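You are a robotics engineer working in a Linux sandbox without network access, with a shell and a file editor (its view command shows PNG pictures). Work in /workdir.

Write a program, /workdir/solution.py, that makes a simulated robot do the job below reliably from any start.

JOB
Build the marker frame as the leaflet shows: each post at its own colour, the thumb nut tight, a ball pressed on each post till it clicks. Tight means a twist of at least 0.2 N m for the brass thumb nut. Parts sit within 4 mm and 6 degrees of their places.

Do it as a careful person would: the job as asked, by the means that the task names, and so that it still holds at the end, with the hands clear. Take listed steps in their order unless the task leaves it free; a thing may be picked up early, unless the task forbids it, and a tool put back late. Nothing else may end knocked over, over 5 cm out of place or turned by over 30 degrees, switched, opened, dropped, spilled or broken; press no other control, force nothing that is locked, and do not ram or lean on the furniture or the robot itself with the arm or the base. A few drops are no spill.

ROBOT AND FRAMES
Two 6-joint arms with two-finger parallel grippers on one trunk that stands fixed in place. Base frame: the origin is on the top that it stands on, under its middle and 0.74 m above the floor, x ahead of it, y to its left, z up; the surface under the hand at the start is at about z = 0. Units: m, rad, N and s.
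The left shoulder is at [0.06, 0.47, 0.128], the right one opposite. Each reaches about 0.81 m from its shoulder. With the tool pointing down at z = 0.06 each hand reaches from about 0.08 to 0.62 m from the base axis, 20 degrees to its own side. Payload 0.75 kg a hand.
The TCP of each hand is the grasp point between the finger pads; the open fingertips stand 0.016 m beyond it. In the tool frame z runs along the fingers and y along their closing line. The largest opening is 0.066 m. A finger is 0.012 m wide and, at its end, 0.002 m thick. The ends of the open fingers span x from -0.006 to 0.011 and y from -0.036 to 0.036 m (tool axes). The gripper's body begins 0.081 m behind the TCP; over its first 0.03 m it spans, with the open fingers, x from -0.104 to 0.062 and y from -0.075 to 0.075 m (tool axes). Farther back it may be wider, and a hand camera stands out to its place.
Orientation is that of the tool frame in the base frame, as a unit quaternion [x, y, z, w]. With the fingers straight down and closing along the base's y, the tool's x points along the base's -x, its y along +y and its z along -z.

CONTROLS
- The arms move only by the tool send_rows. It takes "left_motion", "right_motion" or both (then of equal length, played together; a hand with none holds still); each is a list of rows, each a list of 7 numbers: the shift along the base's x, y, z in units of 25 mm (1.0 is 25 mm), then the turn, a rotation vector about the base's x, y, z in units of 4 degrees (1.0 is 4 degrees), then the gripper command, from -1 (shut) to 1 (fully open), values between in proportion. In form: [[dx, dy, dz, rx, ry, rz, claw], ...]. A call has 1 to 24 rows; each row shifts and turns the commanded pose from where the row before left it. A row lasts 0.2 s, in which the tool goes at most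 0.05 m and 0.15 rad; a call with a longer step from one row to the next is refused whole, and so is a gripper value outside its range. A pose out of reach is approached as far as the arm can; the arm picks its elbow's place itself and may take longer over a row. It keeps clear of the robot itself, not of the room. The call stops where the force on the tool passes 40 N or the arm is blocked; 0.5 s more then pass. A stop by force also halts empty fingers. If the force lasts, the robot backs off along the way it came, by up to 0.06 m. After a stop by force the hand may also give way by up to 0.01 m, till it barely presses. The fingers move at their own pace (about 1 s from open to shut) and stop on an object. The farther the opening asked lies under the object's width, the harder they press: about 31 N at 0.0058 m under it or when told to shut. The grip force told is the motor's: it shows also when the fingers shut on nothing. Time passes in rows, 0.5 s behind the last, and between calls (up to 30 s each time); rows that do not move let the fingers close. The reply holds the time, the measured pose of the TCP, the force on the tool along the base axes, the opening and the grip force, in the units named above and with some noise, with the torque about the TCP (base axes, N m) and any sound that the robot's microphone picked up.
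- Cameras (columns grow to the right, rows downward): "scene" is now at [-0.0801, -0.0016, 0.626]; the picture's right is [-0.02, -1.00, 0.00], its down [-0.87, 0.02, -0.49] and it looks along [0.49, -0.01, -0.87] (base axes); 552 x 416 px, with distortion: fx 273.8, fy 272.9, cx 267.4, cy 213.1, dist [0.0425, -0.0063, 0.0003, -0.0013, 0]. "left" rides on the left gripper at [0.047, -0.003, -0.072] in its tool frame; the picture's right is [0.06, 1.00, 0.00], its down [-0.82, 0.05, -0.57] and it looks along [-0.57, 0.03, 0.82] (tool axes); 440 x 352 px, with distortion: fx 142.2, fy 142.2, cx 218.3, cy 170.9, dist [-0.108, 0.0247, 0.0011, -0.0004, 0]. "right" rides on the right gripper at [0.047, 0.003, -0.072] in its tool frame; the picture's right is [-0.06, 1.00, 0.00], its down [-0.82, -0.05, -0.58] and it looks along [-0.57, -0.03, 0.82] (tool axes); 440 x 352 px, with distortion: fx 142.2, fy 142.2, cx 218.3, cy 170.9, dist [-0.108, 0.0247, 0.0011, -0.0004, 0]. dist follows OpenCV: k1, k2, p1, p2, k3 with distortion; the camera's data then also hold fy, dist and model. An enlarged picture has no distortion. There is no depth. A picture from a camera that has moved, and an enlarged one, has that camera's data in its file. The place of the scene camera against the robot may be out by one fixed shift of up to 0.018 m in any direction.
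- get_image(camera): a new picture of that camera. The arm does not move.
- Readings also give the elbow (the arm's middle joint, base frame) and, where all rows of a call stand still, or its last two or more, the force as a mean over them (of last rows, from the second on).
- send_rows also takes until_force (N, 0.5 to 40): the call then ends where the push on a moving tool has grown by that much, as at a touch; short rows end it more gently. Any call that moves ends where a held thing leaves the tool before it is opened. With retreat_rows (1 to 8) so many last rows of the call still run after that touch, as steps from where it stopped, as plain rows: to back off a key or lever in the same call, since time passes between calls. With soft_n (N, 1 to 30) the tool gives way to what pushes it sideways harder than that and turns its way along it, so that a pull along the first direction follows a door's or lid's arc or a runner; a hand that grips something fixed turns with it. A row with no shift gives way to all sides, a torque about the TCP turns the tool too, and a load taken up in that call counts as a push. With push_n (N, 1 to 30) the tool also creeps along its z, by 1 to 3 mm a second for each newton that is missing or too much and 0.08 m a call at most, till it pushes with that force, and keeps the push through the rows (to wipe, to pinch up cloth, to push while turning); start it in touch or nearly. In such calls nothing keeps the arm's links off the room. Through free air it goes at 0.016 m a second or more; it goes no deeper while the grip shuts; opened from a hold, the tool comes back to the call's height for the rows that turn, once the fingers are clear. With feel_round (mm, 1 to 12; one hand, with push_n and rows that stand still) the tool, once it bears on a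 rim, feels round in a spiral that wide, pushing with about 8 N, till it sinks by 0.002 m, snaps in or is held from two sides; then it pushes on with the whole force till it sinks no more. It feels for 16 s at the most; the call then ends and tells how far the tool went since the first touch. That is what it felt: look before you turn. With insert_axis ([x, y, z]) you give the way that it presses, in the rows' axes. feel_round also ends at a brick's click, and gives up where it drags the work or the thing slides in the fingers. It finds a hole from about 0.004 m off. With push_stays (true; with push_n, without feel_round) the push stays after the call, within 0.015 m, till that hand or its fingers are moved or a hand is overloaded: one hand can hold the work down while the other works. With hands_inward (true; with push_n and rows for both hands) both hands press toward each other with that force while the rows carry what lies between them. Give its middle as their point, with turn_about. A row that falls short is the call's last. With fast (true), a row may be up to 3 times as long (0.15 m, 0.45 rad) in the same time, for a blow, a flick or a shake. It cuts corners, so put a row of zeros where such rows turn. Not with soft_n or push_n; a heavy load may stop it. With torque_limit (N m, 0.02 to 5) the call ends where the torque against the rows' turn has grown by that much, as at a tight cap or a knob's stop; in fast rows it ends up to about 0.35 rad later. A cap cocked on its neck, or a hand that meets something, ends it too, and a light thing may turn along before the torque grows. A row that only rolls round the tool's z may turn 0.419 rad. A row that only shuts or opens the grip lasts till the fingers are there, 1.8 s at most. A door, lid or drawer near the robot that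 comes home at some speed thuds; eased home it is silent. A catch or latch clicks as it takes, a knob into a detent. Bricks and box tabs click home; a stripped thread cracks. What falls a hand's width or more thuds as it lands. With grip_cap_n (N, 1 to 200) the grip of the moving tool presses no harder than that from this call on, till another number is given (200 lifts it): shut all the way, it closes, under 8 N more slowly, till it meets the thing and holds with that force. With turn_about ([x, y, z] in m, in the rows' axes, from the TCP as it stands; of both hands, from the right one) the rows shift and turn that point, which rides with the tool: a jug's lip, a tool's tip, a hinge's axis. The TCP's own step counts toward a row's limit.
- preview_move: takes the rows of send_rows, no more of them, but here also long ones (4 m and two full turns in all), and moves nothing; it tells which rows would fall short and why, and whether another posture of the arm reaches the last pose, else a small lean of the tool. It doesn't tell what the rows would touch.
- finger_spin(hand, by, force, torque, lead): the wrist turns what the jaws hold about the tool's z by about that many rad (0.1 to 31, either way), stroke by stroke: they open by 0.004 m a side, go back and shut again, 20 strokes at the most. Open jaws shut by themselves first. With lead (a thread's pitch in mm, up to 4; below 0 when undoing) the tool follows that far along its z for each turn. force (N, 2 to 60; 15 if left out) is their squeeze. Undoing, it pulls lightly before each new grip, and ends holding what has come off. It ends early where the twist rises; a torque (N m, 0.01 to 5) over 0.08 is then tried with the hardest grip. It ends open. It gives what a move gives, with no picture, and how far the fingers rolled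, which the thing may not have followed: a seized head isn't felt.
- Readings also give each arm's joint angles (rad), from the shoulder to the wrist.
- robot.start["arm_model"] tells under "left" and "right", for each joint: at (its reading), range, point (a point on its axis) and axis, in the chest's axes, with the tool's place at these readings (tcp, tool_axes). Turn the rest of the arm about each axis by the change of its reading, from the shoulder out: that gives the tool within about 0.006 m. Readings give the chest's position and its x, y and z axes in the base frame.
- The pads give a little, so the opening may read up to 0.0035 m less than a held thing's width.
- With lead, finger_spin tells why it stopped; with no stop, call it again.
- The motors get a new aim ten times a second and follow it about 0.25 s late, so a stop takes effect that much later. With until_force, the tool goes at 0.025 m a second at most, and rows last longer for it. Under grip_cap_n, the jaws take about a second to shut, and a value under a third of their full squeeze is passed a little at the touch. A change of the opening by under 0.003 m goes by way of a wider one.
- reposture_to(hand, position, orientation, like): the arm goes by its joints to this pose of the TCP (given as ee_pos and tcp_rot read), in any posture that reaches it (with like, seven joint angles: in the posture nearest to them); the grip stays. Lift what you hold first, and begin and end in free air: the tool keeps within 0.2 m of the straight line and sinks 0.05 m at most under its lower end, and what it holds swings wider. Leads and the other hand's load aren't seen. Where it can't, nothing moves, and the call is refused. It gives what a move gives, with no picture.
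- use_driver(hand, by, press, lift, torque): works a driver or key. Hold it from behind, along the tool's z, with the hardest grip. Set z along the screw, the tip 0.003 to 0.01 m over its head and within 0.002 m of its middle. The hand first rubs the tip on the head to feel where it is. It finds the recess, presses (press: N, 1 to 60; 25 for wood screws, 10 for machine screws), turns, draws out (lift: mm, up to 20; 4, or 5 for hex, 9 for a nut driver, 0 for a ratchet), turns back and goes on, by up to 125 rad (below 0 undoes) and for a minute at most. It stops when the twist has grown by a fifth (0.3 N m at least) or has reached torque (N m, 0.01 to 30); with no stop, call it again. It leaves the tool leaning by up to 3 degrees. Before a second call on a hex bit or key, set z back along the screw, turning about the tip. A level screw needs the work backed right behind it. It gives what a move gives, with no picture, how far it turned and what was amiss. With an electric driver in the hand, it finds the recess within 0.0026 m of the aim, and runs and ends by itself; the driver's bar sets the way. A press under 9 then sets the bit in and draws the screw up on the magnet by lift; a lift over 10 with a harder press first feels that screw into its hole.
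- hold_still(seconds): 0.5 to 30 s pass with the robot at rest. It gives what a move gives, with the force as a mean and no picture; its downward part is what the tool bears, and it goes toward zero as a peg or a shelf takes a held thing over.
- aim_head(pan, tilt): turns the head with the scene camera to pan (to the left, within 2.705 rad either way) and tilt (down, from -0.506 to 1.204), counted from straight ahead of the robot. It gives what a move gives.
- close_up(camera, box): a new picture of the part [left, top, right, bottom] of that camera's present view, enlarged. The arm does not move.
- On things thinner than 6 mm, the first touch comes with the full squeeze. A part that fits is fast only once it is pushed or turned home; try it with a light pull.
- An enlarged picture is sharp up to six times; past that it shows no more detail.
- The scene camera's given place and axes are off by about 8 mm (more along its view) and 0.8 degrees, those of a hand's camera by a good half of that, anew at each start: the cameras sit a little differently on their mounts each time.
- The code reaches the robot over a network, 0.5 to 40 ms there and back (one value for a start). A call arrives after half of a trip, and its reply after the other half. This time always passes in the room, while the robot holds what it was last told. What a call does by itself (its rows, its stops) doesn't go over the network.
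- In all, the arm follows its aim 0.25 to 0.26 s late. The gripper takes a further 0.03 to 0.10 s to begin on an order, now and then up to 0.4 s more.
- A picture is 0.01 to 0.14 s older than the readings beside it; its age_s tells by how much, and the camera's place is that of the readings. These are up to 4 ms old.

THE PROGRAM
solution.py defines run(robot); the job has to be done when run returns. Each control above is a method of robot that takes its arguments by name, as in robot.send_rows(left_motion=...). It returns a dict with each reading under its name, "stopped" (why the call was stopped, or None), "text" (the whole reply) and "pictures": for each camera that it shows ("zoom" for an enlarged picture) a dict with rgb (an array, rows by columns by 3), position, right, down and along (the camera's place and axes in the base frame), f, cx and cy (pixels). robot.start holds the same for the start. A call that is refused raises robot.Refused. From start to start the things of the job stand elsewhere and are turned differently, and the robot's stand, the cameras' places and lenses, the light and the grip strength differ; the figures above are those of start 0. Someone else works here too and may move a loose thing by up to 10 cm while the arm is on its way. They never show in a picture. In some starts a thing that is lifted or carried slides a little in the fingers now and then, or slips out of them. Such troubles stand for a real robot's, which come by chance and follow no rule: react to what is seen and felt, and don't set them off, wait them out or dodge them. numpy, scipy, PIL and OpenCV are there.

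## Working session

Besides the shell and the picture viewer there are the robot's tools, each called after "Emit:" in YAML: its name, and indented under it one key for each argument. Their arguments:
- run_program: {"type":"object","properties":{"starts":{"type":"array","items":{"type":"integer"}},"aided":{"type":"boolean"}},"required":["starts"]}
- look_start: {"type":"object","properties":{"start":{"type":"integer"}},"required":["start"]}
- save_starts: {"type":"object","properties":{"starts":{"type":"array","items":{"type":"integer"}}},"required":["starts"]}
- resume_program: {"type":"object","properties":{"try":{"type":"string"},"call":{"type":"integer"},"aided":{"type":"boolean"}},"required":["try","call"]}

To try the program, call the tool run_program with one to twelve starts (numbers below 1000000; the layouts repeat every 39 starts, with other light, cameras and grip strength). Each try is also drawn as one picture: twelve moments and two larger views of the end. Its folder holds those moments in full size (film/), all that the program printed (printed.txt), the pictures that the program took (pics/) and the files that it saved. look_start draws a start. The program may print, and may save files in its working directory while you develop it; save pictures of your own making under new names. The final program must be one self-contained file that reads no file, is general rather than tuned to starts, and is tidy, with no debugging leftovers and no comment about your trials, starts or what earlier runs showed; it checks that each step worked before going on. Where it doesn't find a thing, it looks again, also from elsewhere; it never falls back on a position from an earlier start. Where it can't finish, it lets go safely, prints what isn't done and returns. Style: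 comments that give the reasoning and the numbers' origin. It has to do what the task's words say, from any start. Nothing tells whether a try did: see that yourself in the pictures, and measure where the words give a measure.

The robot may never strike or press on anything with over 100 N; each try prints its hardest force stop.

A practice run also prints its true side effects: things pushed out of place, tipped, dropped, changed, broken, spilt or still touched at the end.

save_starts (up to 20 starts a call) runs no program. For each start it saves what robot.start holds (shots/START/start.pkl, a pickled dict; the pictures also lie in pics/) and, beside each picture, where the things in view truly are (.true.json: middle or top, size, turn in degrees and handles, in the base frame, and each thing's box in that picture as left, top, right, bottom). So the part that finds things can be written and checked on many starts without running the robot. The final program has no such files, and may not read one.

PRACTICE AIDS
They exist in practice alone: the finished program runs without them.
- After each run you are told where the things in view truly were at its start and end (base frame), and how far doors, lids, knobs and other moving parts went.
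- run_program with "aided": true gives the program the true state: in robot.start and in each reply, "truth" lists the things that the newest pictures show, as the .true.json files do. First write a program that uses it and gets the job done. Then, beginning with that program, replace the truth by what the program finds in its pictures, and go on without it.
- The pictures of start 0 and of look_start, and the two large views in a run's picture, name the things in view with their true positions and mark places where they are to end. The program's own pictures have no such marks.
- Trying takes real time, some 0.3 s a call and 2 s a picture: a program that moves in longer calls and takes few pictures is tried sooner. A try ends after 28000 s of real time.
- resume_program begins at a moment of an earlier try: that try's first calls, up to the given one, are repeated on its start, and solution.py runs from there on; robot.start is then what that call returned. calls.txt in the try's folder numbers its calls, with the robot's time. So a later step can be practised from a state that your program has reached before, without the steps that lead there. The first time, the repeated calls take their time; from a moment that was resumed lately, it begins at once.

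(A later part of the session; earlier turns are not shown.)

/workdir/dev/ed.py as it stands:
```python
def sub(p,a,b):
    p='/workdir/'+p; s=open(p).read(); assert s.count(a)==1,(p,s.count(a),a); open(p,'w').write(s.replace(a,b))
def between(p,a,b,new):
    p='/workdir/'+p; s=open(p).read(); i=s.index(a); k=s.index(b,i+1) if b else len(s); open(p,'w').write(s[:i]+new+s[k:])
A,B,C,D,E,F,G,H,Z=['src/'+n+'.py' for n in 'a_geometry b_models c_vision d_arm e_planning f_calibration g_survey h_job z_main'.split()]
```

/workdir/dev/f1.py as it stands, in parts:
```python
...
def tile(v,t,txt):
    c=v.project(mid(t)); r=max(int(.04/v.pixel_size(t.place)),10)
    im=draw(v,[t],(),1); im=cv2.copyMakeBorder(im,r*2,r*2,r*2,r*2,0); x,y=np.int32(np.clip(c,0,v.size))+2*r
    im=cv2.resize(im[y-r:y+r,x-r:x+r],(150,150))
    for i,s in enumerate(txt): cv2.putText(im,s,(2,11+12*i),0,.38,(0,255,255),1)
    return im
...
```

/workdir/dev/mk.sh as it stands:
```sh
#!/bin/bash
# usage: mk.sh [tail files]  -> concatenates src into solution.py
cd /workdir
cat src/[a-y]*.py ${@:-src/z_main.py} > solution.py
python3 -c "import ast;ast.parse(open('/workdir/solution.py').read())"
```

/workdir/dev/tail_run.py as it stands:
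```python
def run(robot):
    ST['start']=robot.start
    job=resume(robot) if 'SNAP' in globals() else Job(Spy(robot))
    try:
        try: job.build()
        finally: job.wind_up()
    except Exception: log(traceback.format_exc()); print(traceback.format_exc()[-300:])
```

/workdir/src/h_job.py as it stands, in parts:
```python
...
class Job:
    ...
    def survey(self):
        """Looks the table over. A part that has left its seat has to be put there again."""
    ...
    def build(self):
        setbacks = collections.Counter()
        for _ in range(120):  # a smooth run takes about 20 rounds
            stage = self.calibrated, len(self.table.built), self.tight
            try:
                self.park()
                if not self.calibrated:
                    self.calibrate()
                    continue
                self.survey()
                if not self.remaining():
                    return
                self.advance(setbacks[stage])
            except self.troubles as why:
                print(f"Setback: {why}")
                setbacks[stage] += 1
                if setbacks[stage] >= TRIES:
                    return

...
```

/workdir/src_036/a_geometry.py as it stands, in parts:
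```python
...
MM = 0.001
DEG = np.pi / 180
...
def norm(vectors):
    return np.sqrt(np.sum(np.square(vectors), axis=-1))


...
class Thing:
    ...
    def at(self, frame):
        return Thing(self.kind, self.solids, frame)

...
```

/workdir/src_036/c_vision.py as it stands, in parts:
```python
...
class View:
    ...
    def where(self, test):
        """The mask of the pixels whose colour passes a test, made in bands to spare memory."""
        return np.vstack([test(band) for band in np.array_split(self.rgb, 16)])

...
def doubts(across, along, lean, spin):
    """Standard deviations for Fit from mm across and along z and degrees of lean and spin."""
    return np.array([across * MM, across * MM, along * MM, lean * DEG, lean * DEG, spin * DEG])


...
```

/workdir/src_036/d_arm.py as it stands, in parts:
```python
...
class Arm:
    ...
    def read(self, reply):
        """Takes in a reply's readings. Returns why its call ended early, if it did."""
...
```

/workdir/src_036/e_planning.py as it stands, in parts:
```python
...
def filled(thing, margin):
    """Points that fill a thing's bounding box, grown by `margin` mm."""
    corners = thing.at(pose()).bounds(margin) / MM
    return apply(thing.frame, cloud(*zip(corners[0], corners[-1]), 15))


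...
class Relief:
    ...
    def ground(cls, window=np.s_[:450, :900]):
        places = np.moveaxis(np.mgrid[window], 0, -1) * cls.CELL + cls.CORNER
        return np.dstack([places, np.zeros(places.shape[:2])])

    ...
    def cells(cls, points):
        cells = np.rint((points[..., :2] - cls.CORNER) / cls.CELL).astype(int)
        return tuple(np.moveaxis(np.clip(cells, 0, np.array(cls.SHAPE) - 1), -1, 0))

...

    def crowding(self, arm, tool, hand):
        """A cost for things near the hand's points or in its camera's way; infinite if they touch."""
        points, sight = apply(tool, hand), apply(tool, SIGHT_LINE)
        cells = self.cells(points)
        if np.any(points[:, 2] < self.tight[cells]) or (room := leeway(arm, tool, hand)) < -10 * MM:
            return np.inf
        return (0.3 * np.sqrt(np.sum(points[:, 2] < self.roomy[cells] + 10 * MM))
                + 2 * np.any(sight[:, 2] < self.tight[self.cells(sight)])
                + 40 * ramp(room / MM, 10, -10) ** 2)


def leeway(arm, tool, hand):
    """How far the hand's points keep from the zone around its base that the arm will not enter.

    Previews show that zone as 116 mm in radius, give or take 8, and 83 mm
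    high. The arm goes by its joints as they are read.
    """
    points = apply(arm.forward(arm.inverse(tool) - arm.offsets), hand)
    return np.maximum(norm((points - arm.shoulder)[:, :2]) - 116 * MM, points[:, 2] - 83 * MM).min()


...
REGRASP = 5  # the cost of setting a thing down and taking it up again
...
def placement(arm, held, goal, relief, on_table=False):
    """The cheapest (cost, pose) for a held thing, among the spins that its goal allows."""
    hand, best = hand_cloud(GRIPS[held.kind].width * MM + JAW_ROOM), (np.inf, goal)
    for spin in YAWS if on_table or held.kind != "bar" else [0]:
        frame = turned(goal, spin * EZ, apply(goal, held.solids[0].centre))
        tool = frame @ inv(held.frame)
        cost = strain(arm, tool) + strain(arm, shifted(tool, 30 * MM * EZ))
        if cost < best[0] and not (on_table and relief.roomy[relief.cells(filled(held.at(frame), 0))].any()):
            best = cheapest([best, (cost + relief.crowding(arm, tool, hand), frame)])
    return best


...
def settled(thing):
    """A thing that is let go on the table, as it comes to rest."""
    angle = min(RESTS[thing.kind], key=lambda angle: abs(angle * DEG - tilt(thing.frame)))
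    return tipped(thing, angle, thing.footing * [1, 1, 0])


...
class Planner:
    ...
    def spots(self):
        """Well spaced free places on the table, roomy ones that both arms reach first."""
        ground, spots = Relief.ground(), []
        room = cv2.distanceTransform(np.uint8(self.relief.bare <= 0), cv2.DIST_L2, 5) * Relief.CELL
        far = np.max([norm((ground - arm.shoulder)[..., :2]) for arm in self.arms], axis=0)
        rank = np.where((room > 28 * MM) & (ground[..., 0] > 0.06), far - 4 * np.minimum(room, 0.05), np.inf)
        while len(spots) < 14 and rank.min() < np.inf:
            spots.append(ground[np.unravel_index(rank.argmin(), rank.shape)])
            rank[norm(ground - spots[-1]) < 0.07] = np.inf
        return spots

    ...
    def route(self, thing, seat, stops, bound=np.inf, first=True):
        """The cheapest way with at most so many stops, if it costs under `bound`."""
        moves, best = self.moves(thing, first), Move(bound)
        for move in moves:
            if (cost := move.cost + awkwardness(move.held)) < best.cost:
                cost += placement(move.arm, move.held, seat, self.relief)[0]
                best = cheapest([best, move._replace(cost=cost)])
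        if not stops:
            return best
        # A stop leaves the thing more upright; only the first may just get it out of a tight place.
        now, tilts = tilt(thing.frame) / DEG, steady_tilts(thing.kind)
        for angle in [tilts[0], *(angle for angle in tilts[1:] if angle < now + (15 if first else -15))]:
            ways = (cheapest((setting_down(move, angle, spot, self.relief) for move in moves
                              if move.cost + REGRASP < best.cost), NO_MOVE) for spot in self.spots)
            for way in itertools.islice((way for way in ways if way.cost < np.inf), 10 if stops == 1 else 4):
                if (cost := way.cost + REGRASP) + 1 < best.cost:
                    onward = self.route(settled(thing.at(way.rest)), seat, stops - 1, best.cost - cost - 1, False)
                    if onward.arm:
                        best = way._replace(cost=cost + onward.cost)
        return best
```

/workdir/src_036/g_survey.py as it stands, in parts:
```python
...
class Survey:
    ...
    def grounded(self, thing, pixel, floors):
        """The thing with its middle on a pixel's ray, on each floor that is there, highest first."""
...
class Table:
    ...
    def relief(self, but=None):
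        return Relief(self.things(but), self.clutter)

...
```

```bash
cd /workdir; cat src/a_geometry.py
```

```text
import collections
import contextlib
import copy
import functools
import itertools

import cv2
import numpy as np
from scipy.optimize import least_squares
from scipy.spatial.transform import Rotation

MM = 0.001
DEG = np.pi / 180
EX, EY, EZ = np.eye(3)
CUBE = np.array(list(itertools.product((-1, 1), repeat=3)))


# ---------------------------------------------------------------- rigid poses

def rot(vector):
    return cv2.Rodrigues(np.asarray(vector, float))[0]


def rotvec(matrix):
    return Rotation.from_matrix(matrix[:3, :3]).as_rotvec()


def pose(place=(0, 0, 0), turn=None):
    out = np.eye(4)
    out[:3, 3] = place
    if turn is not None:
        out[:3, :3] = turn
    return out


def inv(frame):
    return pose(-frame[:3, 3] @ frame[:3, :3], frame[:3, :3].T)


def apply(frame, points):
    return np.asarray(points) @ frame[:3, :3].T + frame[:3, 3]


def norm(vectors):
    return np.sqrt(np.sum(np.square(vectors), axis=-1))


def unit(vectors):
    return vectors / np.maximum(norm(vectors), 1e-12)[..., None]


def shifted(frame, by):
    return pose(frame[:3, 3] + by, frame[:3, :3])


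def nudged(frame, step):
    """The frame shifted by step[:3] and turned about its own origin by step[3:]."""
    return pose(frame[:3, 3] + step[:3], rot(step[3:]) @ frame[:3, :3])


def gap(frame, goal):
    """The step with which nudged() takes frame to goal."""
    return np.r_[goal[:3, 3] - frame[:3, 3], rotvec(goal[:3, :3] @ frame[:3, :3].T)]


def turned(frame, vector, about):
    turn = rot(vector)
    return pose(about - turn @ about, turn) @ frame


def swing(start, end):
    """The rotation vector of the shortest turn from one direction to another."""
    axis = np.cross(start, end)
    if norm(axis) < 1e-9:
        return np.zeros(3) if start @ end > 0 else np.pi * unit(np.cross(start, [0.6, 0.8, 0]))
    return unit(axis) * np.arctan2(norm(axis), start @ end)


def standing(place, axis=EZ):
    return pose(place, rot(swing(EZ, axis)))


def tilt(frame):
    return np.arccos(np.clip(frame[2, 2], -1, 1))


def flat(frame):
    """The frame laid on the table."""
    return pose(frame[:3, 3] * [1, 1, 0], rot(swing(frame[:3, 2], EZ)) @ frame[:3, :3])


def heading(angle):
    return np.array([np.cos(angle), np.sin(angle), 0.0])


def pointing_down(place, yaw, lean=0.0):
    """A tool pose with the fingers down; a positive lean lowers the camera's side."""
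    return pose(place, rot(EZ * yaw) @ np.diag([-1.0, 1.0, -1.0]) @ rot(-EY * lean))


# --------------------------------------------------------------------- solids
# Things are modelled as a few solids each. A solid has corners that span it, and
# tells where rays hit it (what hides what, and how high it is) and its edges as
# seen from an eye: points, tangents and the direction that leads off it.

def circle(centre, radius, step, across=(EX, EY)):
    count = int(np.clip(2 * np.pi * radius / step, 8, 90))
    angle = np.arange(count)[:, None] * 2 * np.pi / count
    out = np.cos(angle) * across[0] + np.sin(angle) * across[1]
    along = np.cos(angle) * across[1] - np.sin(angle) * across[0]
    return np.hstack([centre + radius * out, along, out])


def line(start, end, out, step):
    count = int(np.clip(norm(end - start) / step, 1, 30))
    share = (np.arange(count)[:, None] + 0.5) / count
    rest = np.tile(np.r_[unit(end - start), out], (count, 1))
    return np.hstack([start + share * (end - start), rest])


class Cylinder:
    """Upright in its thing's frame, sizes in mm. `traced` names the edges to fit."""

    def __init__(self, colour, radius, low, high, at=(0, 0), traced="outline", bore=0.0):
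        self.colour, self.traced = colour, traced
        self.radius, self.bore, self.half = radius * MM, bore * MM, (high - low) / 2 * MM
        self.centre = np.array([*at, (low + high) / 2]) * MM
        rim = circle(self.centre, self.radius, 0.39 * self.radius)[:, :3]
        self.corners = np.vstack([rim + self.half * EZ, rim - self.half * EZ])

    def hit(self, eye, rays):
        eye = eye - self.centre
        a = np.maximum(rays[:, 0] ** 2 + rays[:, 1] ** 2, 1e-12)
        b = rays[:, :2] @ eye[:2]
        square = b * b - a * (eye[:2] @ eye[:2] - self.radius ** 2)
        root = np.sqrt(np.maximum(square, 0))
        caps = (np.array([[-self.half], [self.half]]) - eye[2]) / (rays[:, 2] + 1e-12)
        near = np.maximum((-b - root) / a, caps.min(0))
        far = np.minimum((-b + root) / a, caps.max(0))
        return np.where((square > 0) & (near <= far) & (far > 0), near, np.inf)

    def edges(self, eye, step):
        eye = eye - self.centre
        for sign in (1, -1):
            middle = self.centre + sign * self.half * EZ
            facing = sign * eye[2] > self.half
            if facing and self.bore:
                yield "hole", circle(middle, self.bore, step)
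            rim = circle(middle, self.radius, step)
            # A rim is outline where just one of the cap and the wall faces the eye.
            wall = rim[:, 6:8] @ eye[:2] > self.radius
            shown = {"outline": wall != facing, "wall": wall, "cap": np.full(len(rim), facing)}
            yield self.colour, rim[shown[self.traced]]
        away = norm(eye[:2])
        if self.traced != "cap" and away > self.radius * 1.05:
            for sign in (1, -1):
                out = heading(np.arctan2(eye[1], eye[0]) + sign * np.arccos(self.radius / away))
                middle, half = self.centre + out * self.radius, self.half * EZ
                yield self.colour, line(middle - half, middle + half, out, step * norm(eye) / away)


class Sphere:
    def __init__(self, colour, radius):
        self.colour, self.traced = colour, "outline"
        self.radius, self.centre = radius * MM, np.zeros(3)
        self.corners = self.radius * unit(np.array(list(itertools.product(range(-2, 3), repeat=3))))

    def hit(self, eye, rays):
        b = rays @ eye
        square = b * b - (eye @ eye - self.radius ** 2)
        return np.where((square > 0) & (b < 0), -b - np.sqrt(np.abs(square)), np.inf)

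    def edges(self, eye, step):
        share = min((self.radius / norm(eye)) ** 2, 0.99)
        first = unit(np.cross(eye, [0.6, 0.8, 0.01]))
        across = first, np.cross(unit(eye), first)
        yield self.colour, circle(eye * share, self.radius * np.sqrt(1 - share), step, across)


class Prism:
    """The convex solid between two polygons with matching corners, in mm."""

    def __init__(self, colour, base, cap, traced="outline"):
        self.colour, self.traced = colour, traced
        self.corners = np.array([*base, *cap], float) * MM
        self.centre = self.corners.mean(0)
        n = len(base)
        faces = [list(range(n, 2 * n)), list(range(n))]
        faces += [[i, (i + 1) % n, n + (i + 1) % n, n + i] for i in range(n)]
        middles = np.array([self.corners[face].mean(0) for face in faces])
        normals = np.array([np.linalg.svd(self.corners[face] - middle)[2][2]
                            for face, middle in zip(faces, middles)])
        self.normals = normals * np.sign(np.sum(normals * (middles - self.centre), 1))[:, None]
        self.offsets = np.sum(self.normals * middles, 1)
        self.seams = [(i, j, *sorted(set(faces[i]) & set(faces[j])))
                      for i, j in itertools.combinations(range(n + 2), 2)
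                      if len(set(faces[i]) & set(faces[j])) == 2]

    def hit(self, eye, rays):
        slope = rays @ self.normals.T + 1e-12
        reach = (self.offsets - self.normals @ eye) / slope
        near = np.where(slope < 0, reach, -np.inf).max(1)
        far = np.where(slope > 0, reach, np.inf).min(1)
        return np.where((near <= far) & (far > 0), near, np.inf)

    def edges(self, eye, step):
        facing = self.normals @ eye > self.offsets
        for i, j, a, b in self.seams:
            if (i == 0 and facing[0]) if self.traced == "cap" else facing[i] != facing[j]:
                seen, other = (i, j) if facing[i] else (j, i)
                out = unit(np.cross(self.corners[b] - self.corners[a], self.normals[seen]))
                out *= np.sign(out @ self.normals[other])
                yield self.colour, line(self.corners[a], self.corners[b], out, step)


def slab(colour, outline, low, high, traced="outline"):
    return Prism(colour, [(*p, low) for p in outline], [(*p, high) for p in outline], traced)


def box(colour, x, y, z, traced="outline"):
    return slab(colour, [(x[0], y[0]), (x[1], y[0]), (x[1], y[1]), (x[0], y[1])], *z, traced)


def carried(frame, edge):
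    """An edge's points and its two directions, taken out of a frame."""
    return (edge.reshape(-1, 3, 3) @ frame[:3, :3].T).reshape(-1, 9) + np.r_[frame[:3, 3], [0] * 6]


class Placed:
    """A solid with a pose of its own in its thing's frame, as a part has on the plate."""

    def __init__(self, solid, frame):
        self.solid, self.frame, self.back = solid, frame, inv(frame)
        self.colour, self.traced = solid.colour, solid.traced
        self.centre, self.corners = apply(frame, solid.centre), apply(frame, solid.corners)

    def hit(self, eye, rays):
        return self.solid.hit(apply(self.back, eye), rays @ self.frame[:3, :3])

    def edges(self, eye, step):
        for colour, edge in self.solid.edges(apply(self.back, eye), step):
            yield colour, carried(self.frame, edge)


class Thing:
    def __init__(self, kind, solids, frame):
        self.kind, self.solids, self.frame = kind, solids, frame

    @property
    def place(self):
        return self.frame[:3, 3]

    @property
    def axis(self):
        return self.frame[:3, 2]

    def at(self, frame):
        return Thing(self.kind, self.solids, frame)

    def toward(self, frame):
        """The part at another pose. All but the bar are round, and keep their spin."""
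        if self.kind != "bar":
            frame = pose(frame[:3, 3], rot(swing(self.axis, frame[:3, 2])) @ self.frame[:3, :3])
        return self.at(frame)

    @property
    def corners(self):
        return apply(self.frame, np.vstack([solid.corners for solid in self.solids]))

    @property
    def top(self):
        return self.corners[:, 2].max()

    @property
    def footing(self):
        """The spot under its main solid, at the height of its underside."""
        return np.r_[apply(self.frame, self.solids[0].centre)[:2], self.corners[:, 2].min()]

    def resting(self, spot):
        return self.at(shifted(self.frame, spot - self.footing))

    def bounds(self, margin=0):
        """The corners of its bounding box, grown by `margin` mm."""
        corners = np.vstack([solid.corners for solid in self.solids])
        corners = np.where(CUBE < 0, corners.min(0), corners.max(0))
        return apply(self.frame, corners + CUBE * margin * MM)

    def hit(self, eye, rays):
        eye, rays = apply(inv(self.frame), eye), rays @ self.frame[:3, :3]
        return np.min([solid.hit(eye, rays) for solid in self.solids], axis=0)
```

```bash
cd /workdir; cat src/c_vision.py src/f_calibration.py
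```

```text
# ------------------------------------------------------------------- pictures

def ramp(value, zero, one):
    return np.clip((value - zero) / (one - zero), 0, 1)


# Hue, its tolerance (degrees), and the saturations over which a pixel goes from
# "not this paint" to "this paint". Bare wood shares the hue of yellow and
# brass but stays under a saturation of 0.42.
PAINTS = {"red": (0, 22, 0.25, 0.5), "blue": (222, 25, 0.2, 0.45), "yellow": (47, 18, 0.42, 0.62),
          "brass": (41, 20, 0.42, 0.62), "green": (100, 28, 0.3, 0.5)}


def likeness(colour, rgb, tinge=0.0):
    """From 0 to 1: how much white-balanced pixels look like the named surface.

    Paint seen at a grazing angle mirrors its surroundings and keeps only a
    tinge of its hue; `tinge` is the weight with which that counts as well.
    """
    shape = rgb.shape[:-1]
    hsv = cv2.cvtColor(np.float32(rgb).reshape(-1, 1, 3), cv2.COLOR_RGB2HSV)
    hue, saturation, value = (hsv[:, 0, i].reshape(shape) for i in range(3))
    saturation = saturation * value / (value + 6)  # near black, grain alone gives colour
    if colour in PAINTS:
        middle, tolerance, low, high = PAINTS[colour]
        off = np.abs((hue - middle + 180) % 360 - 180)
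        glare = 0.4 * tinge * (colour == "green") * ramp(saturation, 0.04, 0.1)  # on the level's glass
        return (ramp(off, tolerance, 0.6 * tolerance) * (ramp(saturation, low, high) + glare)
                + tinge * saturation * np.cos(off * DEG))
    if colour in ("grey", "neutral"):
        # Grey picks up a bluish cast in the shade, while the mat is only faintly green.
        weight = np.interp(hue, (50, 100, 160, 210, 290, 340), (1, 1.7, 1.7, 0.5, 0.5, 1))
        return ramp(saturation * weight, 0.24, 0.05) * (ramp(value, 40, 75) if colour == "grey" else 1)
    lightness = ramp(np.log(value + 10), np.log(15), np.log(265))
    return lightness if colour == "light" else 1 - lightness


class View:
    """A picture, its lens, and the pose of its camera (x right, y down, z along)."""

    def __init__(self, picture, gains=1.0):
        self.rgb = cv2.GaussianBlur(np.multiply(picture["rgb"], gains, dtype=np.float32), (0, 0), 0.7)
        self.size = np.array(self.rgb.shape[1::-1])
        self.focal = np.array([picture["f"], picture.get("fy", picture["f"])])
        self.middle = np.array([picture["cx"], picture["cy"]]) - 0.5  # told from the corner
        self.lens = np.array(picture.get("dist", np.zeros(5)), float)
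        axes = np.array([picture["right"], picture["down"], picture["along"]]).T
        self.frame = pose(picture["position"], Rotation.from_matrix(axes).as_matrix())
        self.riders = []  # what moves with the camera and blocks its sight, in its frame

    @property
    def eye(self):
        return self.frame[:3, 3]

    @property
    def blockers(self):
        return [rider.at(self.frame @ rider.frame) for rider in self.riders]

    def project(self, points):
        local = (points - self.eye) @ self.frame[:3, :3]
        plane = np.clip(local[..., :2] / np.maximum(local[..., 2:], 1e-4), -4, 4)
        if self.lens.any():
            k1, k2, p1, p2, k3 = self.lens
            x, y = plane[..., 0], plane[..., 1]
            r2 = x * x + y * y
            radial = 1 + r2 * (k1 + r2 * (k2 + r2 * k3))
            plane = np.stack([x * radial + 2 * p1 * x * y + p2 * (r2 + 2 * x * x),
                             y * radial + 2 * p2 * x * y + p1 * (r2 + 2 * y * y)], -1)
        return plane * self.focal + self.middle

    def rays(self, pixels):
        plane = (np.asarray(pixels, float) - self.middle) / self.focal
        plane = cv2.undistortPoints(plane.reshape(-1, 1, 2), np.eye(3), self.lens).reshape(plane.shape)
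        return unit(np.concatenate([plane, np.ones_like(plane[..., :1])], -1)) @ self.frame[:3, :3].T

    def at_height(self, pixels, height):
        rays = self.rays(pixels)
        return self.eye + rays * ((height - self.eye[2]) / np.minimum(rays[..., 2:], -1e-3))

    def pixel_size(self, point):
        return max((point - self.eye) @ self.frame[:3, 2], 0.03) / self.focal[0]

    def inside(self, pixels, margin=0):
        return np.all((pixels >= margin) & (pixels <= self.size - 1 - margin), axis=-1)

    def sample(self, pixels):
        pixels = np.float32(pixels)
        grid = pixels.reshape(-1, pixels.shape[-2], 2)
        rgb = cv2.remap(self.rgb, grid, None, cv2.INTER_LINEAR, borderMode=cv2.BORDER_REPLICATE)
        return rgb.reshape(*pixels.shape[:-1], 3)

    def where(self, test):
        """The mask of the pixels whose colour passes a test, made in bands to spare memory."""
        return np.vstack([test(band) for band in np.array_split(self.rgb, 16)])

    def unhidden(self, points, things):
        rays, reach = unit(points - self.eye), norm(points - self.eye)
        clear = np.ones(len(points), bool)
        for thing in [*things, *self.blockers]:
            clear &= thing.hit(self.eye, rays) > reach - 0.8 * MM
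        return clear


# ------------------------------------------------------ fitting models to edges

class Outline:
    """The edges of a thing that a view should show, sampled every few pixels."""

    def __init__(self, view, thing, others=(), spacing=4):
        self.view = view
        rows, colours = [np.zeros((0, 9))], []
        eye = apply(inv(thing.frame), view.eye)
        for solid in thing.solids:
            step = spacing * view.pixel_size(apply(thing.frame, solid.centre))
            for colour, edge in solid.edges(eye, step) if solid.traced else ():
                rows.append(carried(thing.frame, edge))
                colours += [colour] * len(edge)
        points, along, out = np.hsplit(np.vstack(rows), 3)
        pixels = view.project(points)
        normals = unit(view.project(points + 1e-4 * along) - pixels)[:, ::-1] * [1, -1]
        normals *= np.sign(np.sum(normals * (view.project(points + 1e-4 * out) - pixels), 1))[:, None]
        keep = view.inside(pixels, 3) & view.unhidden(points + 1e-4 * out, [thing, *others])
        self.points, self.pixels, self.normals = points[keep], pixels[keep], normals[keep]
        self.colours = np.array(colours, str)[keep]
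        self.faint = np.zeros(len(self.points), bool)  # as is the dark bar before the dark plate
        for other in others:
            if (thing.kind, other.kind) == ("bar", "plate"):
                before = other.hit(view.eye, unit(self.points - view.eye)) < np.inf
                self.faint = before & (self.colours == "dark")

    def search(self, reach):
        """Rates every pixel up to `reach` along each normal as that point's edge."""
        side = 3  # pixels from an edge at which its two sides are judged
        self.steps = np.arange(-reach, reach + 1)
        steps = np.arange(-reach - side, reach + side + 1)
        strip = self.pixels[:, None] + steps[:, None] * self.normals[:, None]
        across = (self.normals[:, ::-1] * [1.2, -1.2])[:, None]
        rgb = sum(self.view.sample(strip + k * across) for k in (-1, 0, 1)) / 3
        slope = norm(rgb[:, 2:] - rgb[:, :-2])
        before, here, after = (slope[:, side - 1 + k:][:, :len(self.steps)] for k in (-1, 0, 1))
        self.offsets = self.steps + np.clip(
            0.5 * (after - before) / np.maximum(2 * here - before - after, 1e-3), -0.5, 0.5)
        self.rating = (here >= before) * (here >= after) * ramp(here, 2.5, 6) * here / (here + 12)
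        self.rating *= np.maximum(self.contrast(rgb[:, :-2 * side], rgb[:, 2 * side:]), 0)
        # An edge that cannot show, like black before something dark, says nothing either way.
        murky = rgb[:, [reach, reach + 2 * side]].max((1, 2)) <= 60
        self.telling = ~self.faint & ~(murky & (self.colours == "black"))

    def contrast(self, inner, outer):
        """From -1 to 1: how much more the inner side has the colour of each point's solid."""
        falls = np.zeros(inner.shape[:2])
        for colour in set(self.colours):
            mine = self.colours == colour
            on, off = inner[mine], outer[mine]
            if colour == "grey" and self.view.riders:  # in a hand's shadow, grey can be all but black
                colour = "neutral"
            change = norm(on - off) / (norm(on + off) + 20)  # to lighter or to darker
            fall = likeness(colour, on, 1) - likeness(colour, off, 1)
            fall /= 0.4 if colour in PAINTS else 0.15
            falls[mine] = {"varied": 8 * change - 0.25,
                           "neutral": np.maximum(5 * change - 0.25, fall),
                           "black": fall - 1}.get(colour, fall)  # black is darker than a shadow
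        return np.clip(falls - 0.05, -1, 1)

    def match(self, moved, spread):
        """For points shifted by `moved` pixels: the nearest good edges and their ratings."""
        rating = self.rating * np.exp(-0.5 * ((self.offsets - moved[:, None]) / spread) ** 2)
        best = np.arange(len(moved)), rating.argmax(1)
        return self.offsets[best], rating[best]

    def slopes(self, about):
        """Pixels along the normals for each shift, and each turn about a point."""
        arms = self.points - about
        moves = [np.broadcast_to(e, arms.shape) for e in np.eye(3)]
        moves += [np.cross(e, arms) for e in np.eye(3)]
        pixels = self.view.project(self.points + 1e-6 * np.array(moves))
        return np.sum((pixels - self.pixels) * self.normals, -1).T / 1e-6


class Fit:
    """Moves a guess till its edges lie on those in the views.

    `doubt` holds the standard deviations of the guess: three of shift, then
    three of turn. The result is the `thing`, the `count` of edge points that
    found their edge, their share of all (`support`), and a `merit` that also
    charges for the rest, so that different guesses can be compared.
    """

    def __init__(self, views, guess, doubt, others=()):
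        state = np.zeros(6)  # in units of the doubt
        self.thing = guess
        for attempt in range(5):
            self.support, self.count, self.merit = 0.0, 0, -np.inf
            outlines = [Outline(view, self.thing, others) for view in views]
            outlines = [outline for outline in outlines if len(outline.points)]
            if sum(len(outline.points) for outline in outlines) < 8:
                return
            slopes = np.vstack([outline.slopes(self.thing.place) for outline in outlines]) * doubt
            spread = np.clip(np.percentile(norm(slopes), 80), 2, 22) if attempt == 0 else 2.0
            for outline in outlines:
                outline.search(int(2.5 * spread) + 2)
            edges = outlines[0]
            edges.rating = np.vstack([outline.rating for outline in outlines])
            edges.offsets = np.vstack([outline.offsets for outline in outlines])
            # A wide search finds far edges, but can be lured off the right ones nearby.
            step, weights, misses = max(
                (self.settle(edges, slopes, state, spread / k) for k in (1, 2, 4, 8) if spread / k >= 2),
                key=lambda result: result[1].sum() - 0.2 * norm(result[0]) ** 2)
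            state = state + step
            self.thing = guess.at(nudged(guess.frame, doubt * state))
            found = (weights > 0.08) & (np.abs(misses) < 1.2)
            self.count = found.sum()
            missed = np.sum(~found & np.hstack([outline.telling for outline in outlines]))
            self.support, self.merit = self.count / max(self.count + missed, 8), self.count - 0.7 * missed
            if attempt and np.abs(slopes @ step).max() < 1.0:
                break

    @staticmethod
    def settle(edges, slopes, state, spread):
        """Weighted least squares, looking for edges in an ever narrower band."""
        step = np.zeros(6)
        for width in np.geomspace(1.5 * spread, 1.0, 6 + int(spread)):
            offsets, weights = edges.match(slopes @ step, width)
            weighted = slopes.T * weights / width ** 2
            step = np.linalg.solve(weighted @ slopes + np.eye(6), weighted @ offsets - state)
        return step, weights, offsets - slopes @ step


def doubts(across, along, lean, spin):
    """Standard deviations for Fit from mm across and along z and degrees of lean and spin."""
    return np.array([across * MM, across * MM, along * MM, lean * DEG, lean * DEG, spin * DEG])


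def lattice(reach, step, axes=(EX, EY)):
    """Shifts of up to `reach` mm in steps of `step` mm."""
    ticks = np.arange(-(reach // step), reach // step + 1) * step * MM
    return np.array(list(itertools.product(ticks, repeat=len(axes)))) @ np.array(axes)


def seek(view, thing, reach, step, others=(), axes=(EX, EY)):
    """A coarse search over a lattice of shifts: the best merit, and the thing put there.

    Each outline point adds its contrast less 0.4, so that of two shapes the
    one wins that explains more edges, and one that claims edges in vain loses.
    """
    outline, shifts = Outline(view, thing, others, spacing=6), lattice(reach, step, axes)
    if len(outline.points) < 5:
        return -np.inf, thing
    pixels = view.project(outline.points[:, None] + shifts)
    side = outline.normals[:, None] * max(2.0, 0.8 * step * MM / view.pixel_size(thing.place))
    contrast = outline.contrast(view.sample(pixels - side), view.sample(pixels + side))
    merits = np.sum(contrast - 0.4, axis=0) - 10 * norm(shifts)
    return merits.max(), thing.at(shifted(thing.frame, shifts[merits.argmax()]))


def locate(views, guesses, reach, step, doubt, others=(), axes=(EX, EY), favour=0.0):
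    """The best fit that comes of some guesses, each up to `reach` mm off.

    The first guess is the likeliest: another must beat it by the share `favour` of its points.
    """
    first, *rest = (seek(views[0], guess, reach, step, others, axes) for guess in guesses)
    rest = [found for _, found in sorted(rest, key=lambda found: -found[0])[:4]]
    fits = [Fit(views, start, doubt, others) for start in (guesses[0], first[1], *rest)]
    return max(fits, key=lambda fit: fit.merit + favour * fit.count * (fit in fits[:2]))


# ---------------------------------------------------------------- calibration

def finger_shot(arm):
    arm.camera.frame = arm.told_mount
    view = close_up(arm.robot, arm.side, arm.camera, CUBE * [25, 52, 20] * MM, 1.0)
    view.frame = arm.told_mount
    return view


def find_mount(arm, shots):
    """Where the camera sits on the hand, from how it sees the fingertips.

    In the mean of shots from several poses the fingers stand out from any background.
    """
    view, hand = copy.copy(shots[0]), fingers(arm.width)
    view.rgb = np.mean([shot.rgb for shot in shots], axis=0)
    for reach, step in ((18, 2), (3, 0.75)):
        _, hand = seek(view, hand, reach, step, axes=view.frame[:3, :3].T)
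    fit = Fit([view], hand, doubts(1.5, 1.5, 0.4, 0.4))
    if fit.support < 0.7:
        raise Setback(f"the {arm.side} camera does not make out its fingers")
    return inv(fit.thing.frame) @ arm.told_mount


def viewpoints(arm, target):
    """Four different postures from which the hand points at a target, 0.2 m or more up."""
    way = (target - arm.shoulder) * [1, 1, 0]
    ahead, far = unit(way), min(norm(way) - 0.06, 0.52)
    for reach, aside, height, spin in ((far - 0.04, 0, 0.19, 0),
                                       (far, 0.09, 0.2, 50), (far, -0.09, 0.2, -50),
                                       (np.clip(far - 0.2, 0.22, 0.4), 0, 0.26, 0)):
        place = arm.shoulder * [1, 1, 0] + reach * ahead + aside * np.cross(EZ, ahead) + height * EZ
        tool = pointing_down(place, np.arctan2(way[1], way[0]) - spin * DEG)
        yield turned(tool, 0.85 * swing(-EZ, unit(target - place)), place)


def calibrate(sightings, mounts, plate):
    """Finds the joint offsets, camera mounts and plate pose that explain all sightings.

    A sighting is (arm, read joints, the plate's pose in the camera's frame). The
    plate lies flat on the table, which ties down the heights and the tilts.
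    Returns the plate's pose, and by how much each sighting still misses it.
    """
    arms = list(mounts)
    # How far each unknown may be off: the plate's x, y and heading as the head
    # saw it, then per arm six joints and the mount as the fingertips gave it.
    scale = np.r_[12 * MM, 12 * MM, DEG, np.tile(np.r_[[2 * DEG] * 6, doubts(0.3, 0.3, 0.4, 0.4)], len(arms))]

    def misfit(state):
        shift, spin, rest = np.split(state * scale, [2, 3])
        frame = nudged(plate, np.r_[shift, 0, 0, 0, spin])
        for arm, (offsets, mount) in zip(arms, rest.reshape(-1, 2, 6)):
            arm.offsets, arm.mount = offsets, nudged(pose(), mount) @ mounts[arm]
        misses = np.array([gap(frame, arm.forward(joints + arm.offsets) @ arm.mount @ seen)
                           for arm, joints, seen in sightings])
        return np.r_[state, np.ravel(misses / doubts(0.5, 0.5, 0.2, 0.15))], frame, norm(misses[:, :3])

    state = least_squares(lambda state: misfit(state)[0], np.zeros(len(scale)), loss="soft_l1", f_scale=3).x
    return misfit(state)[1:]
```

```bash
cd /workdir; sed -n '1,/^class Table/p' src/g_survey.py; awk 'length>108{print FILENAME": "FNR": "length}' src/*.py
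```

```text
# ---------------------------------------------------------- finding the things

SHARP = 1000  # focal length of the head's panorama: about 0.7 mm a pixel on the table
UPRIGHT = 0.1  # parts mostly stand upright: another way must fit better by this share


def within_reach(points):
    return (np.abs(points[..., 0] - 0.24) < 0.33) & (np.abs(points[..., 1]) < 0.72)


class Head:
    def __init__(self, robot):
        self.robot, self.gains = robot, 1.0

    def aim(self, pan):
        self.robot.aim_head(pan=pan, tilt=1.13)  # sees from the mast's foot to past the arms' reach
        self.picture = self.robot.get_image(camera="scene")["pictures"]["scene"]
        self.camera = View(self.picture)

    def tiles(self):
        size = self.camera.size
        pixels = np.mgrid[0:size[0]:60j, 0:size[1]:60j].reshape(2, -1).T
        pixels = pixels[within_reach(self.camera.at_height(pixels, 0))]
        low, span = pixels.min(0), np.ptp(pixels, axis=0)
        counts = np.int32(span / size * SHARP / self.camera.focal + 0.7)
        for cell in np.ndindex(*counts):
            corners = low + (cell + np.array([[0], [1]])) * span / counts
            if np.all((pixels > corners[0]) & (pixels < corners[1]), axis=1).any():
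                box = np.clip(corners + [[-4], [4]], 0, size).astype(int).ravel().tolist()
                yield self.robot.close_up(camera="scene", box=box)["pictures"]["zoom"]

    def look(self):
        """The table in one sharp picture, pieced together from close-ups."""
        zoom = SHARP / self.camera.focal[0]
        size, middle = np.int32(self.camera.size * zoom), self.camera.middle * zoom
        rgb = np.zeros((size[1], size[0], 3), np.uint8)
        for tile in self.tiles():
            scale = SHARP / tile["f"]
            shift = middle - 0.5 - scale * (np.array([tile["cx"], tile["cy"]]) - 0.5)
            cv2.warpAffine(np.uint8(tile["rgb"]), np.c_[scale * np.eye(2), shift], tuple(size), rgb,
                           cv2.INTER_LINEAR, cv2.BORDER_TRANSPARENT)
        view = View({**self.picture, "rgb": rgb, "f": SHARP, "fy": SHARP, "cx": middle[0],
                     "cy": middle[1], "dist": np.zeros(5)}, self.gains)
        view.frame = self.camera.frame
        return view


def white_balance(view, plate):
    """The gains under which the plate's white arrow has no colour cast."""
    arrow = apply(plate.frame, cloud((-68, -46), (-4, 4), (14.6, 14.6), 2))
    white = np.median(view.sample(view.project(arrow)), axis=0)
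    return np.clip(white.mean() / (white + 1e-3), 0.85, 1.15)


def silhouette(view, things, but=()):
    """The pixels that the things cover, but for some solids, with 3 mm to spare."""
    mask = np.zeros(view.rgb.shape[:2], np.uint8)
    for thing in things:
        for solid in thing.solids:
            if solid not in but:
                hull = cv2.convexHull(np.int32(view.project(apply(thing.frame, solid.corners))))
                cv2.fillConvexPoly(mask, hull, 1)
                cv2.polylines(mask, [hull], True, 1, int(6 * MM / view.pixel_size(thing.place)) + 1)
    return mask > 0


def opened(mask, radius, regrown=None):
    """What is left of a mask where a disc of that radius fits into it."""
    core = cv2.distanceTransform(np.uint8(mask), cv2.DIST_L2, 5) > radius
    return cv2.distanceTransform(np.uint8(~core), cv2.DIST_L2, 5) <= (regrown or radius)


def blobs(mask, least):
    """The pixels of each patch of a mask with at least so many, largest first."""
    count, labels, stats, _ = cv2.connectedComponentsWithStats(np.uint8(mask))
    for label in sorted(range(1, count), key=lambda label: -stats[label, 4]):
        x, y, width, height, area = stats[label]
        if area >= least:
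            yield np.argwhere(labels[y:y + height, x:x + width] == label)[:, ::-1] + [x, y]


def rests(kind):
    """A part in all the ways that it can rest at the origin, upright first."""
    return [part(kind, pose(turn=rot(EZ * yaw) @ rot(EY * angle * DEG))).resting(np.zeros(3))
            for angle in RESTS[kind]
            for yaw in (YAWS[::1 if kind in POST_LENGTHS else 2] if angle % 180 else [0])]


def convincing(view, fit):
    """Whether enough of a part's outline shows. To the head, a ball's shaded side melts into the mat."""
    return fit.support > (0.4 if fit.thing.kind == "ball" and not view.riders else 0.55)


class Survey:
    """One view of the table from above, sorted by colour."""

    def __init__(self, view):
        self.view = view
        self.per_mm = MM / view.pixel_size(view.at_height(view.middle, 0))
        self.cells = view.project(Relief.ground())
        self.blind = silhouette(view, view.blockers)
        # The mat is the commonest colour; shadows change its brightness but not its tint.
        seen = ~self.on_ground(self.blind) & within_reach(Relief.ground())
        mat = np.median(view.sample(self.cells)[seen], axis=0)
        self.light = mat.mean()

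        def matches(rgb):
            light = rgb.mean(2) / self.light
            tint = rgb / (light[..., None] + 1e-3)
            return (norm(tint - mat) < 0.65 * norm(mat - self.light)) & (light > 0.25)

        alike = view.where(matches)
        _, labels, stats, _ = cv2.connectedComponentsWithStats(np.uint8(alike), connectivity=4)
        self.mat = alike & (stats[:, 4] > (50 * self.per_mm) ** 2)[labels]

    def on_ground(self, mask):
        """A mask of the picture as one of the relief's cells, set where they are out of sight."""
        return cv2.remap(np.uint8(mask), np.float32(self.cells), None, cv2.INTER_NEAREST, borderValue=1) > 0

    def mask(self, colour):
        mask = self.view.where(lambda rgb: likeness(colour, rgb) > 0.4) & ~self.mat
        if colour == "grey":  # half a ball's width sorts out rims, pins and blurred edges
            mask &= self.view.where(lambda rgb: rgb.mean(2) > 0.6 * self.light)
            return opened(mask, 5 * self.per_mm)
        return opened(mask, 1.2 * self.per_mm)

    def blobs(self, mask, least=60):
        """Patches of at least so many square mm; the smallest, a short post, shows 200."""
        return [blob for blob in blobs(mask, least * self.per_mm ** 2)
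                if within_reach(self.view.at_height(blob.mean(0), 0.02))]

    def by_marks(self, thing, known, reach, doubt, height=0.0):
        """Finds the plate or the bar, from red and yellow patches as far apart as its own."""
        marks, spots = [], []
        for paint in ("red", "yellow"):
            marks.append(next(solid.centre for solid in thing.solids if solid.colour == paint))
            unpainted = [solid for other in known for solid in other.solids if solid.colour != paint]
            patches = self.blobs(self.mask(paint) & ~silhouette(self.view, known, but=unpainted))
            spots.append([self.view.at_height(patch.mean(0), height + marks[-1][2]) for patch in patches])
        red, yellow = marks
        guesses = []
        for a, b in itertools.product(*spots):
            if abs(norm(a - b) - norm(red - yellow)) < reach * MM:
                yaw = np.arctan2(*(a - b)[1::-1]) - np.arctan2(*(red - yellow)[1::-1])
                guesses += [thing.at(pose((a + b - turn @ (red + yellow)) / 2, turn))
                            for turn in (rot(EZ * (yaw + off * DEG)) for off in (-5, 0, 5))]
        if guesses:
            fit = locate([self.view], guesses, reach, 3, doubt, known)
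            fit = Fit([self.view], fit.thing, doubt, known)
            if fit.support > 0.5:
                return fit.thing
        return None

    def boards(self):
        """The wooden rack (0.18 m long) and tray (0.21 m) that the parts come on."""
        ground = Relief.ground() + EZ * (RACK_TOP + TRAY_TOP) / 2 * MM
        hue, saturation, value = cv2.split(
            cv2.cvtColor(self.view.sample(self.view.project(ground)), cv2.COLOR_RGB2HSV))
        wood = (np.abs(hue - 40) < 18) & (np.abs(saturation - 0.3) < 0.17) & within_reach(ground)
        wood &= value > 0.85 * np.median(value[within_reach(ground)])
        wood = ~opened(~opened(wood, 1.5), 4)  # closes the gaps that the posts cut
        for cells in blobs(wood, 0.015 / Relief.CELL ** 2):
            middle, size, angle = cv2.minAreaRect(np.float32(cells[:, ::-1]))
            x, y = np.array(size) * Relief.CELL / MM / 2
            if max(x, y) < 120:
                kind, top = ("rack", RACK_TOP) if max(x, y) < 98 else ("tray", TRAY_TOP)
                place = np.r_[np.array(middle) * Relief.CELL + Relief.CORNER, 0]
                yield Thing(kind, [box("wood", (-x, x), (-y, y), (0, top))],
                            pose(place, rot(EZ * angle * DEG)))

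    def strange(self, known):
        return ~self.mat & ~self.blind & ~silhouette(self.view, known)

    def clutter(self, known):
        """Heights for whatever else is there, and for all beyond the mat's edge. Nothing is taken
        to be steeper than the leaflet on its stand, which rises 3 mm for each mm that it covers."""
        edge = cv2.convexHull(cv2.findNonZero(np.uint8(~self.on_ground(~self.mat))))
        beyond = cv2.fillConvexPoly(np.ones(Relief.SHAPE, np.uint8), edge, 0)
        strange = opened(self.on_ground(self.strange(known)) | beyond, 3)
        depth = cv2.distanceTransform(np.uint8(strange), cv2.DIST_L2, 5) * Relief.CELL
        return np.minimum(3 * depth, 0.3)

    def parts(self, known, floors):
        """The small parts that account for patches of their colours which nothing known does."""
        # The leaflet and the furniture have such patches too, but well within something bulky.
        found, bulky = [], opened(self.strange(known), 20 * self.per_mm, 36 * self.per_mm)
        for colour, kinds in (("red", ["red"]), ("blue", ["blue"]), ("green", ["level"]),
                              ("brass", ["yellow", "nut"]), ("grey", ["ball"])):
            mask = self.mask(colour)
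            mask &= ~silhouette(self.view, known + found, but=[floor.solids[0] for floor in floors])
            least = 220 if colour == "grey" else 60  # grey is common: half a ball has to show
            patches = self.blobs(mask, least)
            while patches:
                patch = patches.pop(0)
                if bulky[patch[:, 1], patch[:, 0]].mean() > 0.9:
                    continue
                fit = self.explain(patch, kinds, floors, known + found)
                rest = np.zeros_like(mask)
                rest[patch[:, 1], patch[:, 0]] = True
                rest &= ~silhouette(self.view, [fit.thing])
                if convincing(self.view, fit) and rest.sum() < 0.65 * len(patch):
                    found.append(fit.thing)
                    patches = self.blobs(rest, least) + patches
        return [thing for thing in found if self.stands_out(thing, known + found)]

    def stands_out(self, thing, known):
        """Whether a fitted part is seen whole and on its own, and so is no piece of something else.

        A ball's lit side is at least as bright as the mat; the plate and grey plastic are darker.
        """
        view, own = self.view, silhouette(self.view, [thing])
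        around = (grown(np.uint8(own), int(5 * self.per_mm)) > 0) & ~own
        light = np.percentile(view.sample(view.project(thing.place + lattice(8, 2))).mean(1), 80)
        return (view.inside(view.project(thing.corners)).all()
                and (self.strange(known) | self.blind)[around].mean() < 0.33
                and (thing.kind != "ball" or light > 0.95 * self.light))

    def explain(self, blob, kinds, floors, known):
        """The best fit to a patch among all the ways that those kinds of part can rest."""
        reach, fits = min(0.6 * norm(blob - blob.mean(0)).max() / self.per_mm + 2, 30), []
        for kind in kinds:
            guesses = [guess for thing in rests(kind) for guess in self.grounded(thing, blob.mean(0), floors)]
            if kind in POST_LENGTHS:
                # In one view, a post in the rack looks like one that lies pointing away.
                fit = locate([self.view], guesses[:1], reach, 2, doubts(2, 1, 2, 1), known)
                if convincing(self.view, fit) and fit.thing.place[2] > 2 * MM:
                    return fit
            fits.append(locate([self.view], guesses, reach, 2, doubts(2, 1, 3, 6), known, favour=UPRIGHT))
        return max(fits, key=lambda fit: fit.merit)

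    def grounded(self, thing, pixel, floors):
        """The thing with its middle on a pixel's ray, on each floor that is there, highest first."""
        def covers(floor, spot):
            return floor.hit(spot + EZ, -EZ[None])[0] < np.inf

        middle, spots = apply(thing.frame, thing.solids[0].centre), []
        for floor in sorted(floors, key=lambda floor: -floor.top):
            racked = floor.kind == "rack" and thing.kind in POST_LENGTHS and not tilt(thing.frame)
            spot = self.view.at_height(pixel, floor.top - racked * RACK_HOLES * MM + middle[2])
            spots += [spot] if covers(floor, spot) else []
        on_table = self.view.at_height(pixel, middle[2])
        if not (spots and any(covers(floor, on_table) for floor in floors)):
            spots.append(on_table)
        return [thing.at(shifted(thing.frame, spot - middle)) for spot in spots]


class Table:
src/e_planning.py: 246: 109
src/e_planning.py: 308: 109
src/e_planning.py: 338: 109
src/e_planning.py: 340: 114
src/f_calibration.py: 47: 110
src/g_survey.py: 222: 110
```

```bash
cd /workdir; grep -l Traceback runs/03[2-7]_*/log.txt
cat > dev/e49.py <<'EOF'
from ed import *
sub(A,'''import collections
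import contextlib
''','''"""Builds the marker frame in the leaflet's order: level, four posts, their balls,
cross bar, thumb nut, two posts on the bar, their balls.

The seats leave about 1.5 mm of room, while the arms' readings are off by several
millimetres and degrees. So everything is measured with the cameras, by fitting
models of the parts to the edges in the pictures:

1. Both hands look at the plate from four sides, which calibrates arms and cameras.
2. Before each step the head surveys the table, since things may have been moved.
3. A planner picks the hand and the grasp, by way of the table where a part has
   to be turned over or passed to the other arm.
4. The hand looks again before it grips, after it lifts, over the seat and after
   it lets go. A ball counts once it has clicked, the nut once it bears the twist.

A check that fails raises a Setback, and the step begins anew from the survey.
"""

import collections
import contextlib
''')
sub(E,'''    Previews show that zone as 116 mm in radius, give or take 8, and 83 mm
    high. The arm goes by its joints as they are read.''','''    By preview_move, that zone is 116 mm in radius, give or take 8, and 83 mm
    high. The arm goes by its joints as they are read.''')
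sub(E,'''        if cost < best[0] and not (on_table and relief.roomy[relief.cells(filled(held.at(frame), 0))].any()):
''','''        if cost < best[0] and (not on_table or relief.has_room(held.at(frame))):
''')
sub(E,'''    def crowding(self, arm, tool, hand):''','''    def has_room(self, thing):
        return not self.roomy[self.cells(filled(thing, 0))].any()

    def crowding(self, arm, tool, hand):''')
sub(E,'''        rank = np.where((room > 28 * MM) & (ground[..., 0] > 0.06), far - 4 * np.minimum(room, 0.05), np.inf)
''','''        free = (room > 28 * MM) & (ground[..., 0] > 0.06)
        rank = np.where(free, far - 4 * np.minimum(room, 0.05), np.inf)
''')
sub(E,'''            for way in itertools.islice((way for way in ways if way.cost < np.inf), 10 if stops == 1 else 4):
                if (cost := way.cost + REGRASP) + 1 < best.cost:
                    onward = self.route(settled(thing.at(way.rest)), seat, stops - 1, best.cost - cost - 1, False)
''','''            ways = (way for way in ways if way.cost < np.inf)
            for way in itertools.islice(ways, 10 if stops == 1 else 4):
                if (cost := way.cost + REGRASP) + 1 < best.cost:
                    resting = settled(thing.at(way.rest))
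                    onward = self.route(resting, seat, stops - 1, best.cost - cost - 1, first=False)
''')
sub(F,'''    scale = np.r_[12 * MM, 12 * MM, DEG, np.tile(np.r_[[2 * DEG] * 6, doubts(0.3, 0.3, 0.4, 0.4)], len(arms))]
''','''    per_arm = np.r_[[2 * DEG] * 6, doubts(0.3, 0.3, 0.4, 0.4)]
    scale = np.r_[12 * MM, 12 * MM, DEG, np.tile(per_arm, len(arms))]
''')
sub(G,'''        reach, fits = min(0.6 * norm(blob - blob.mean(0)).max() / self.per_mm + 2, 30), []
''','''        middle, fits = blob.mean(0), []
        reach = min(0.6 * norm(blob - middle).max() / self.per_mm + 2, 30)
''')
sub(G,'''self.grounded(thing, blob.mean(0), floors)]''','''self.grounded(thing, middle, floors)]''')
sub(H,'''# a smooth run takes about 20 rounds''','''# the 15 parts take about 20 rounds where all goes well''')
sub(C,'''                             y * radial + 2 * p2''','''                              y * radial + 2 * p2''')
EOF
cd dev; python3 e49.py; cd ..; awk 'length>108{print FILENAME": "FNR": "length}' src/*.py; dev/mk.sh dev/hook.py dev/tail_run.py; time python3 dev/p6.py 2 14 2>&1 | tail -20
```

```text
2 12s nutR15/78>
14 51s barR9/-38 nutR22/142> nutR11/-58>
real	0m51.059s
user	1m2.407s
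sys	0m0.311s
```

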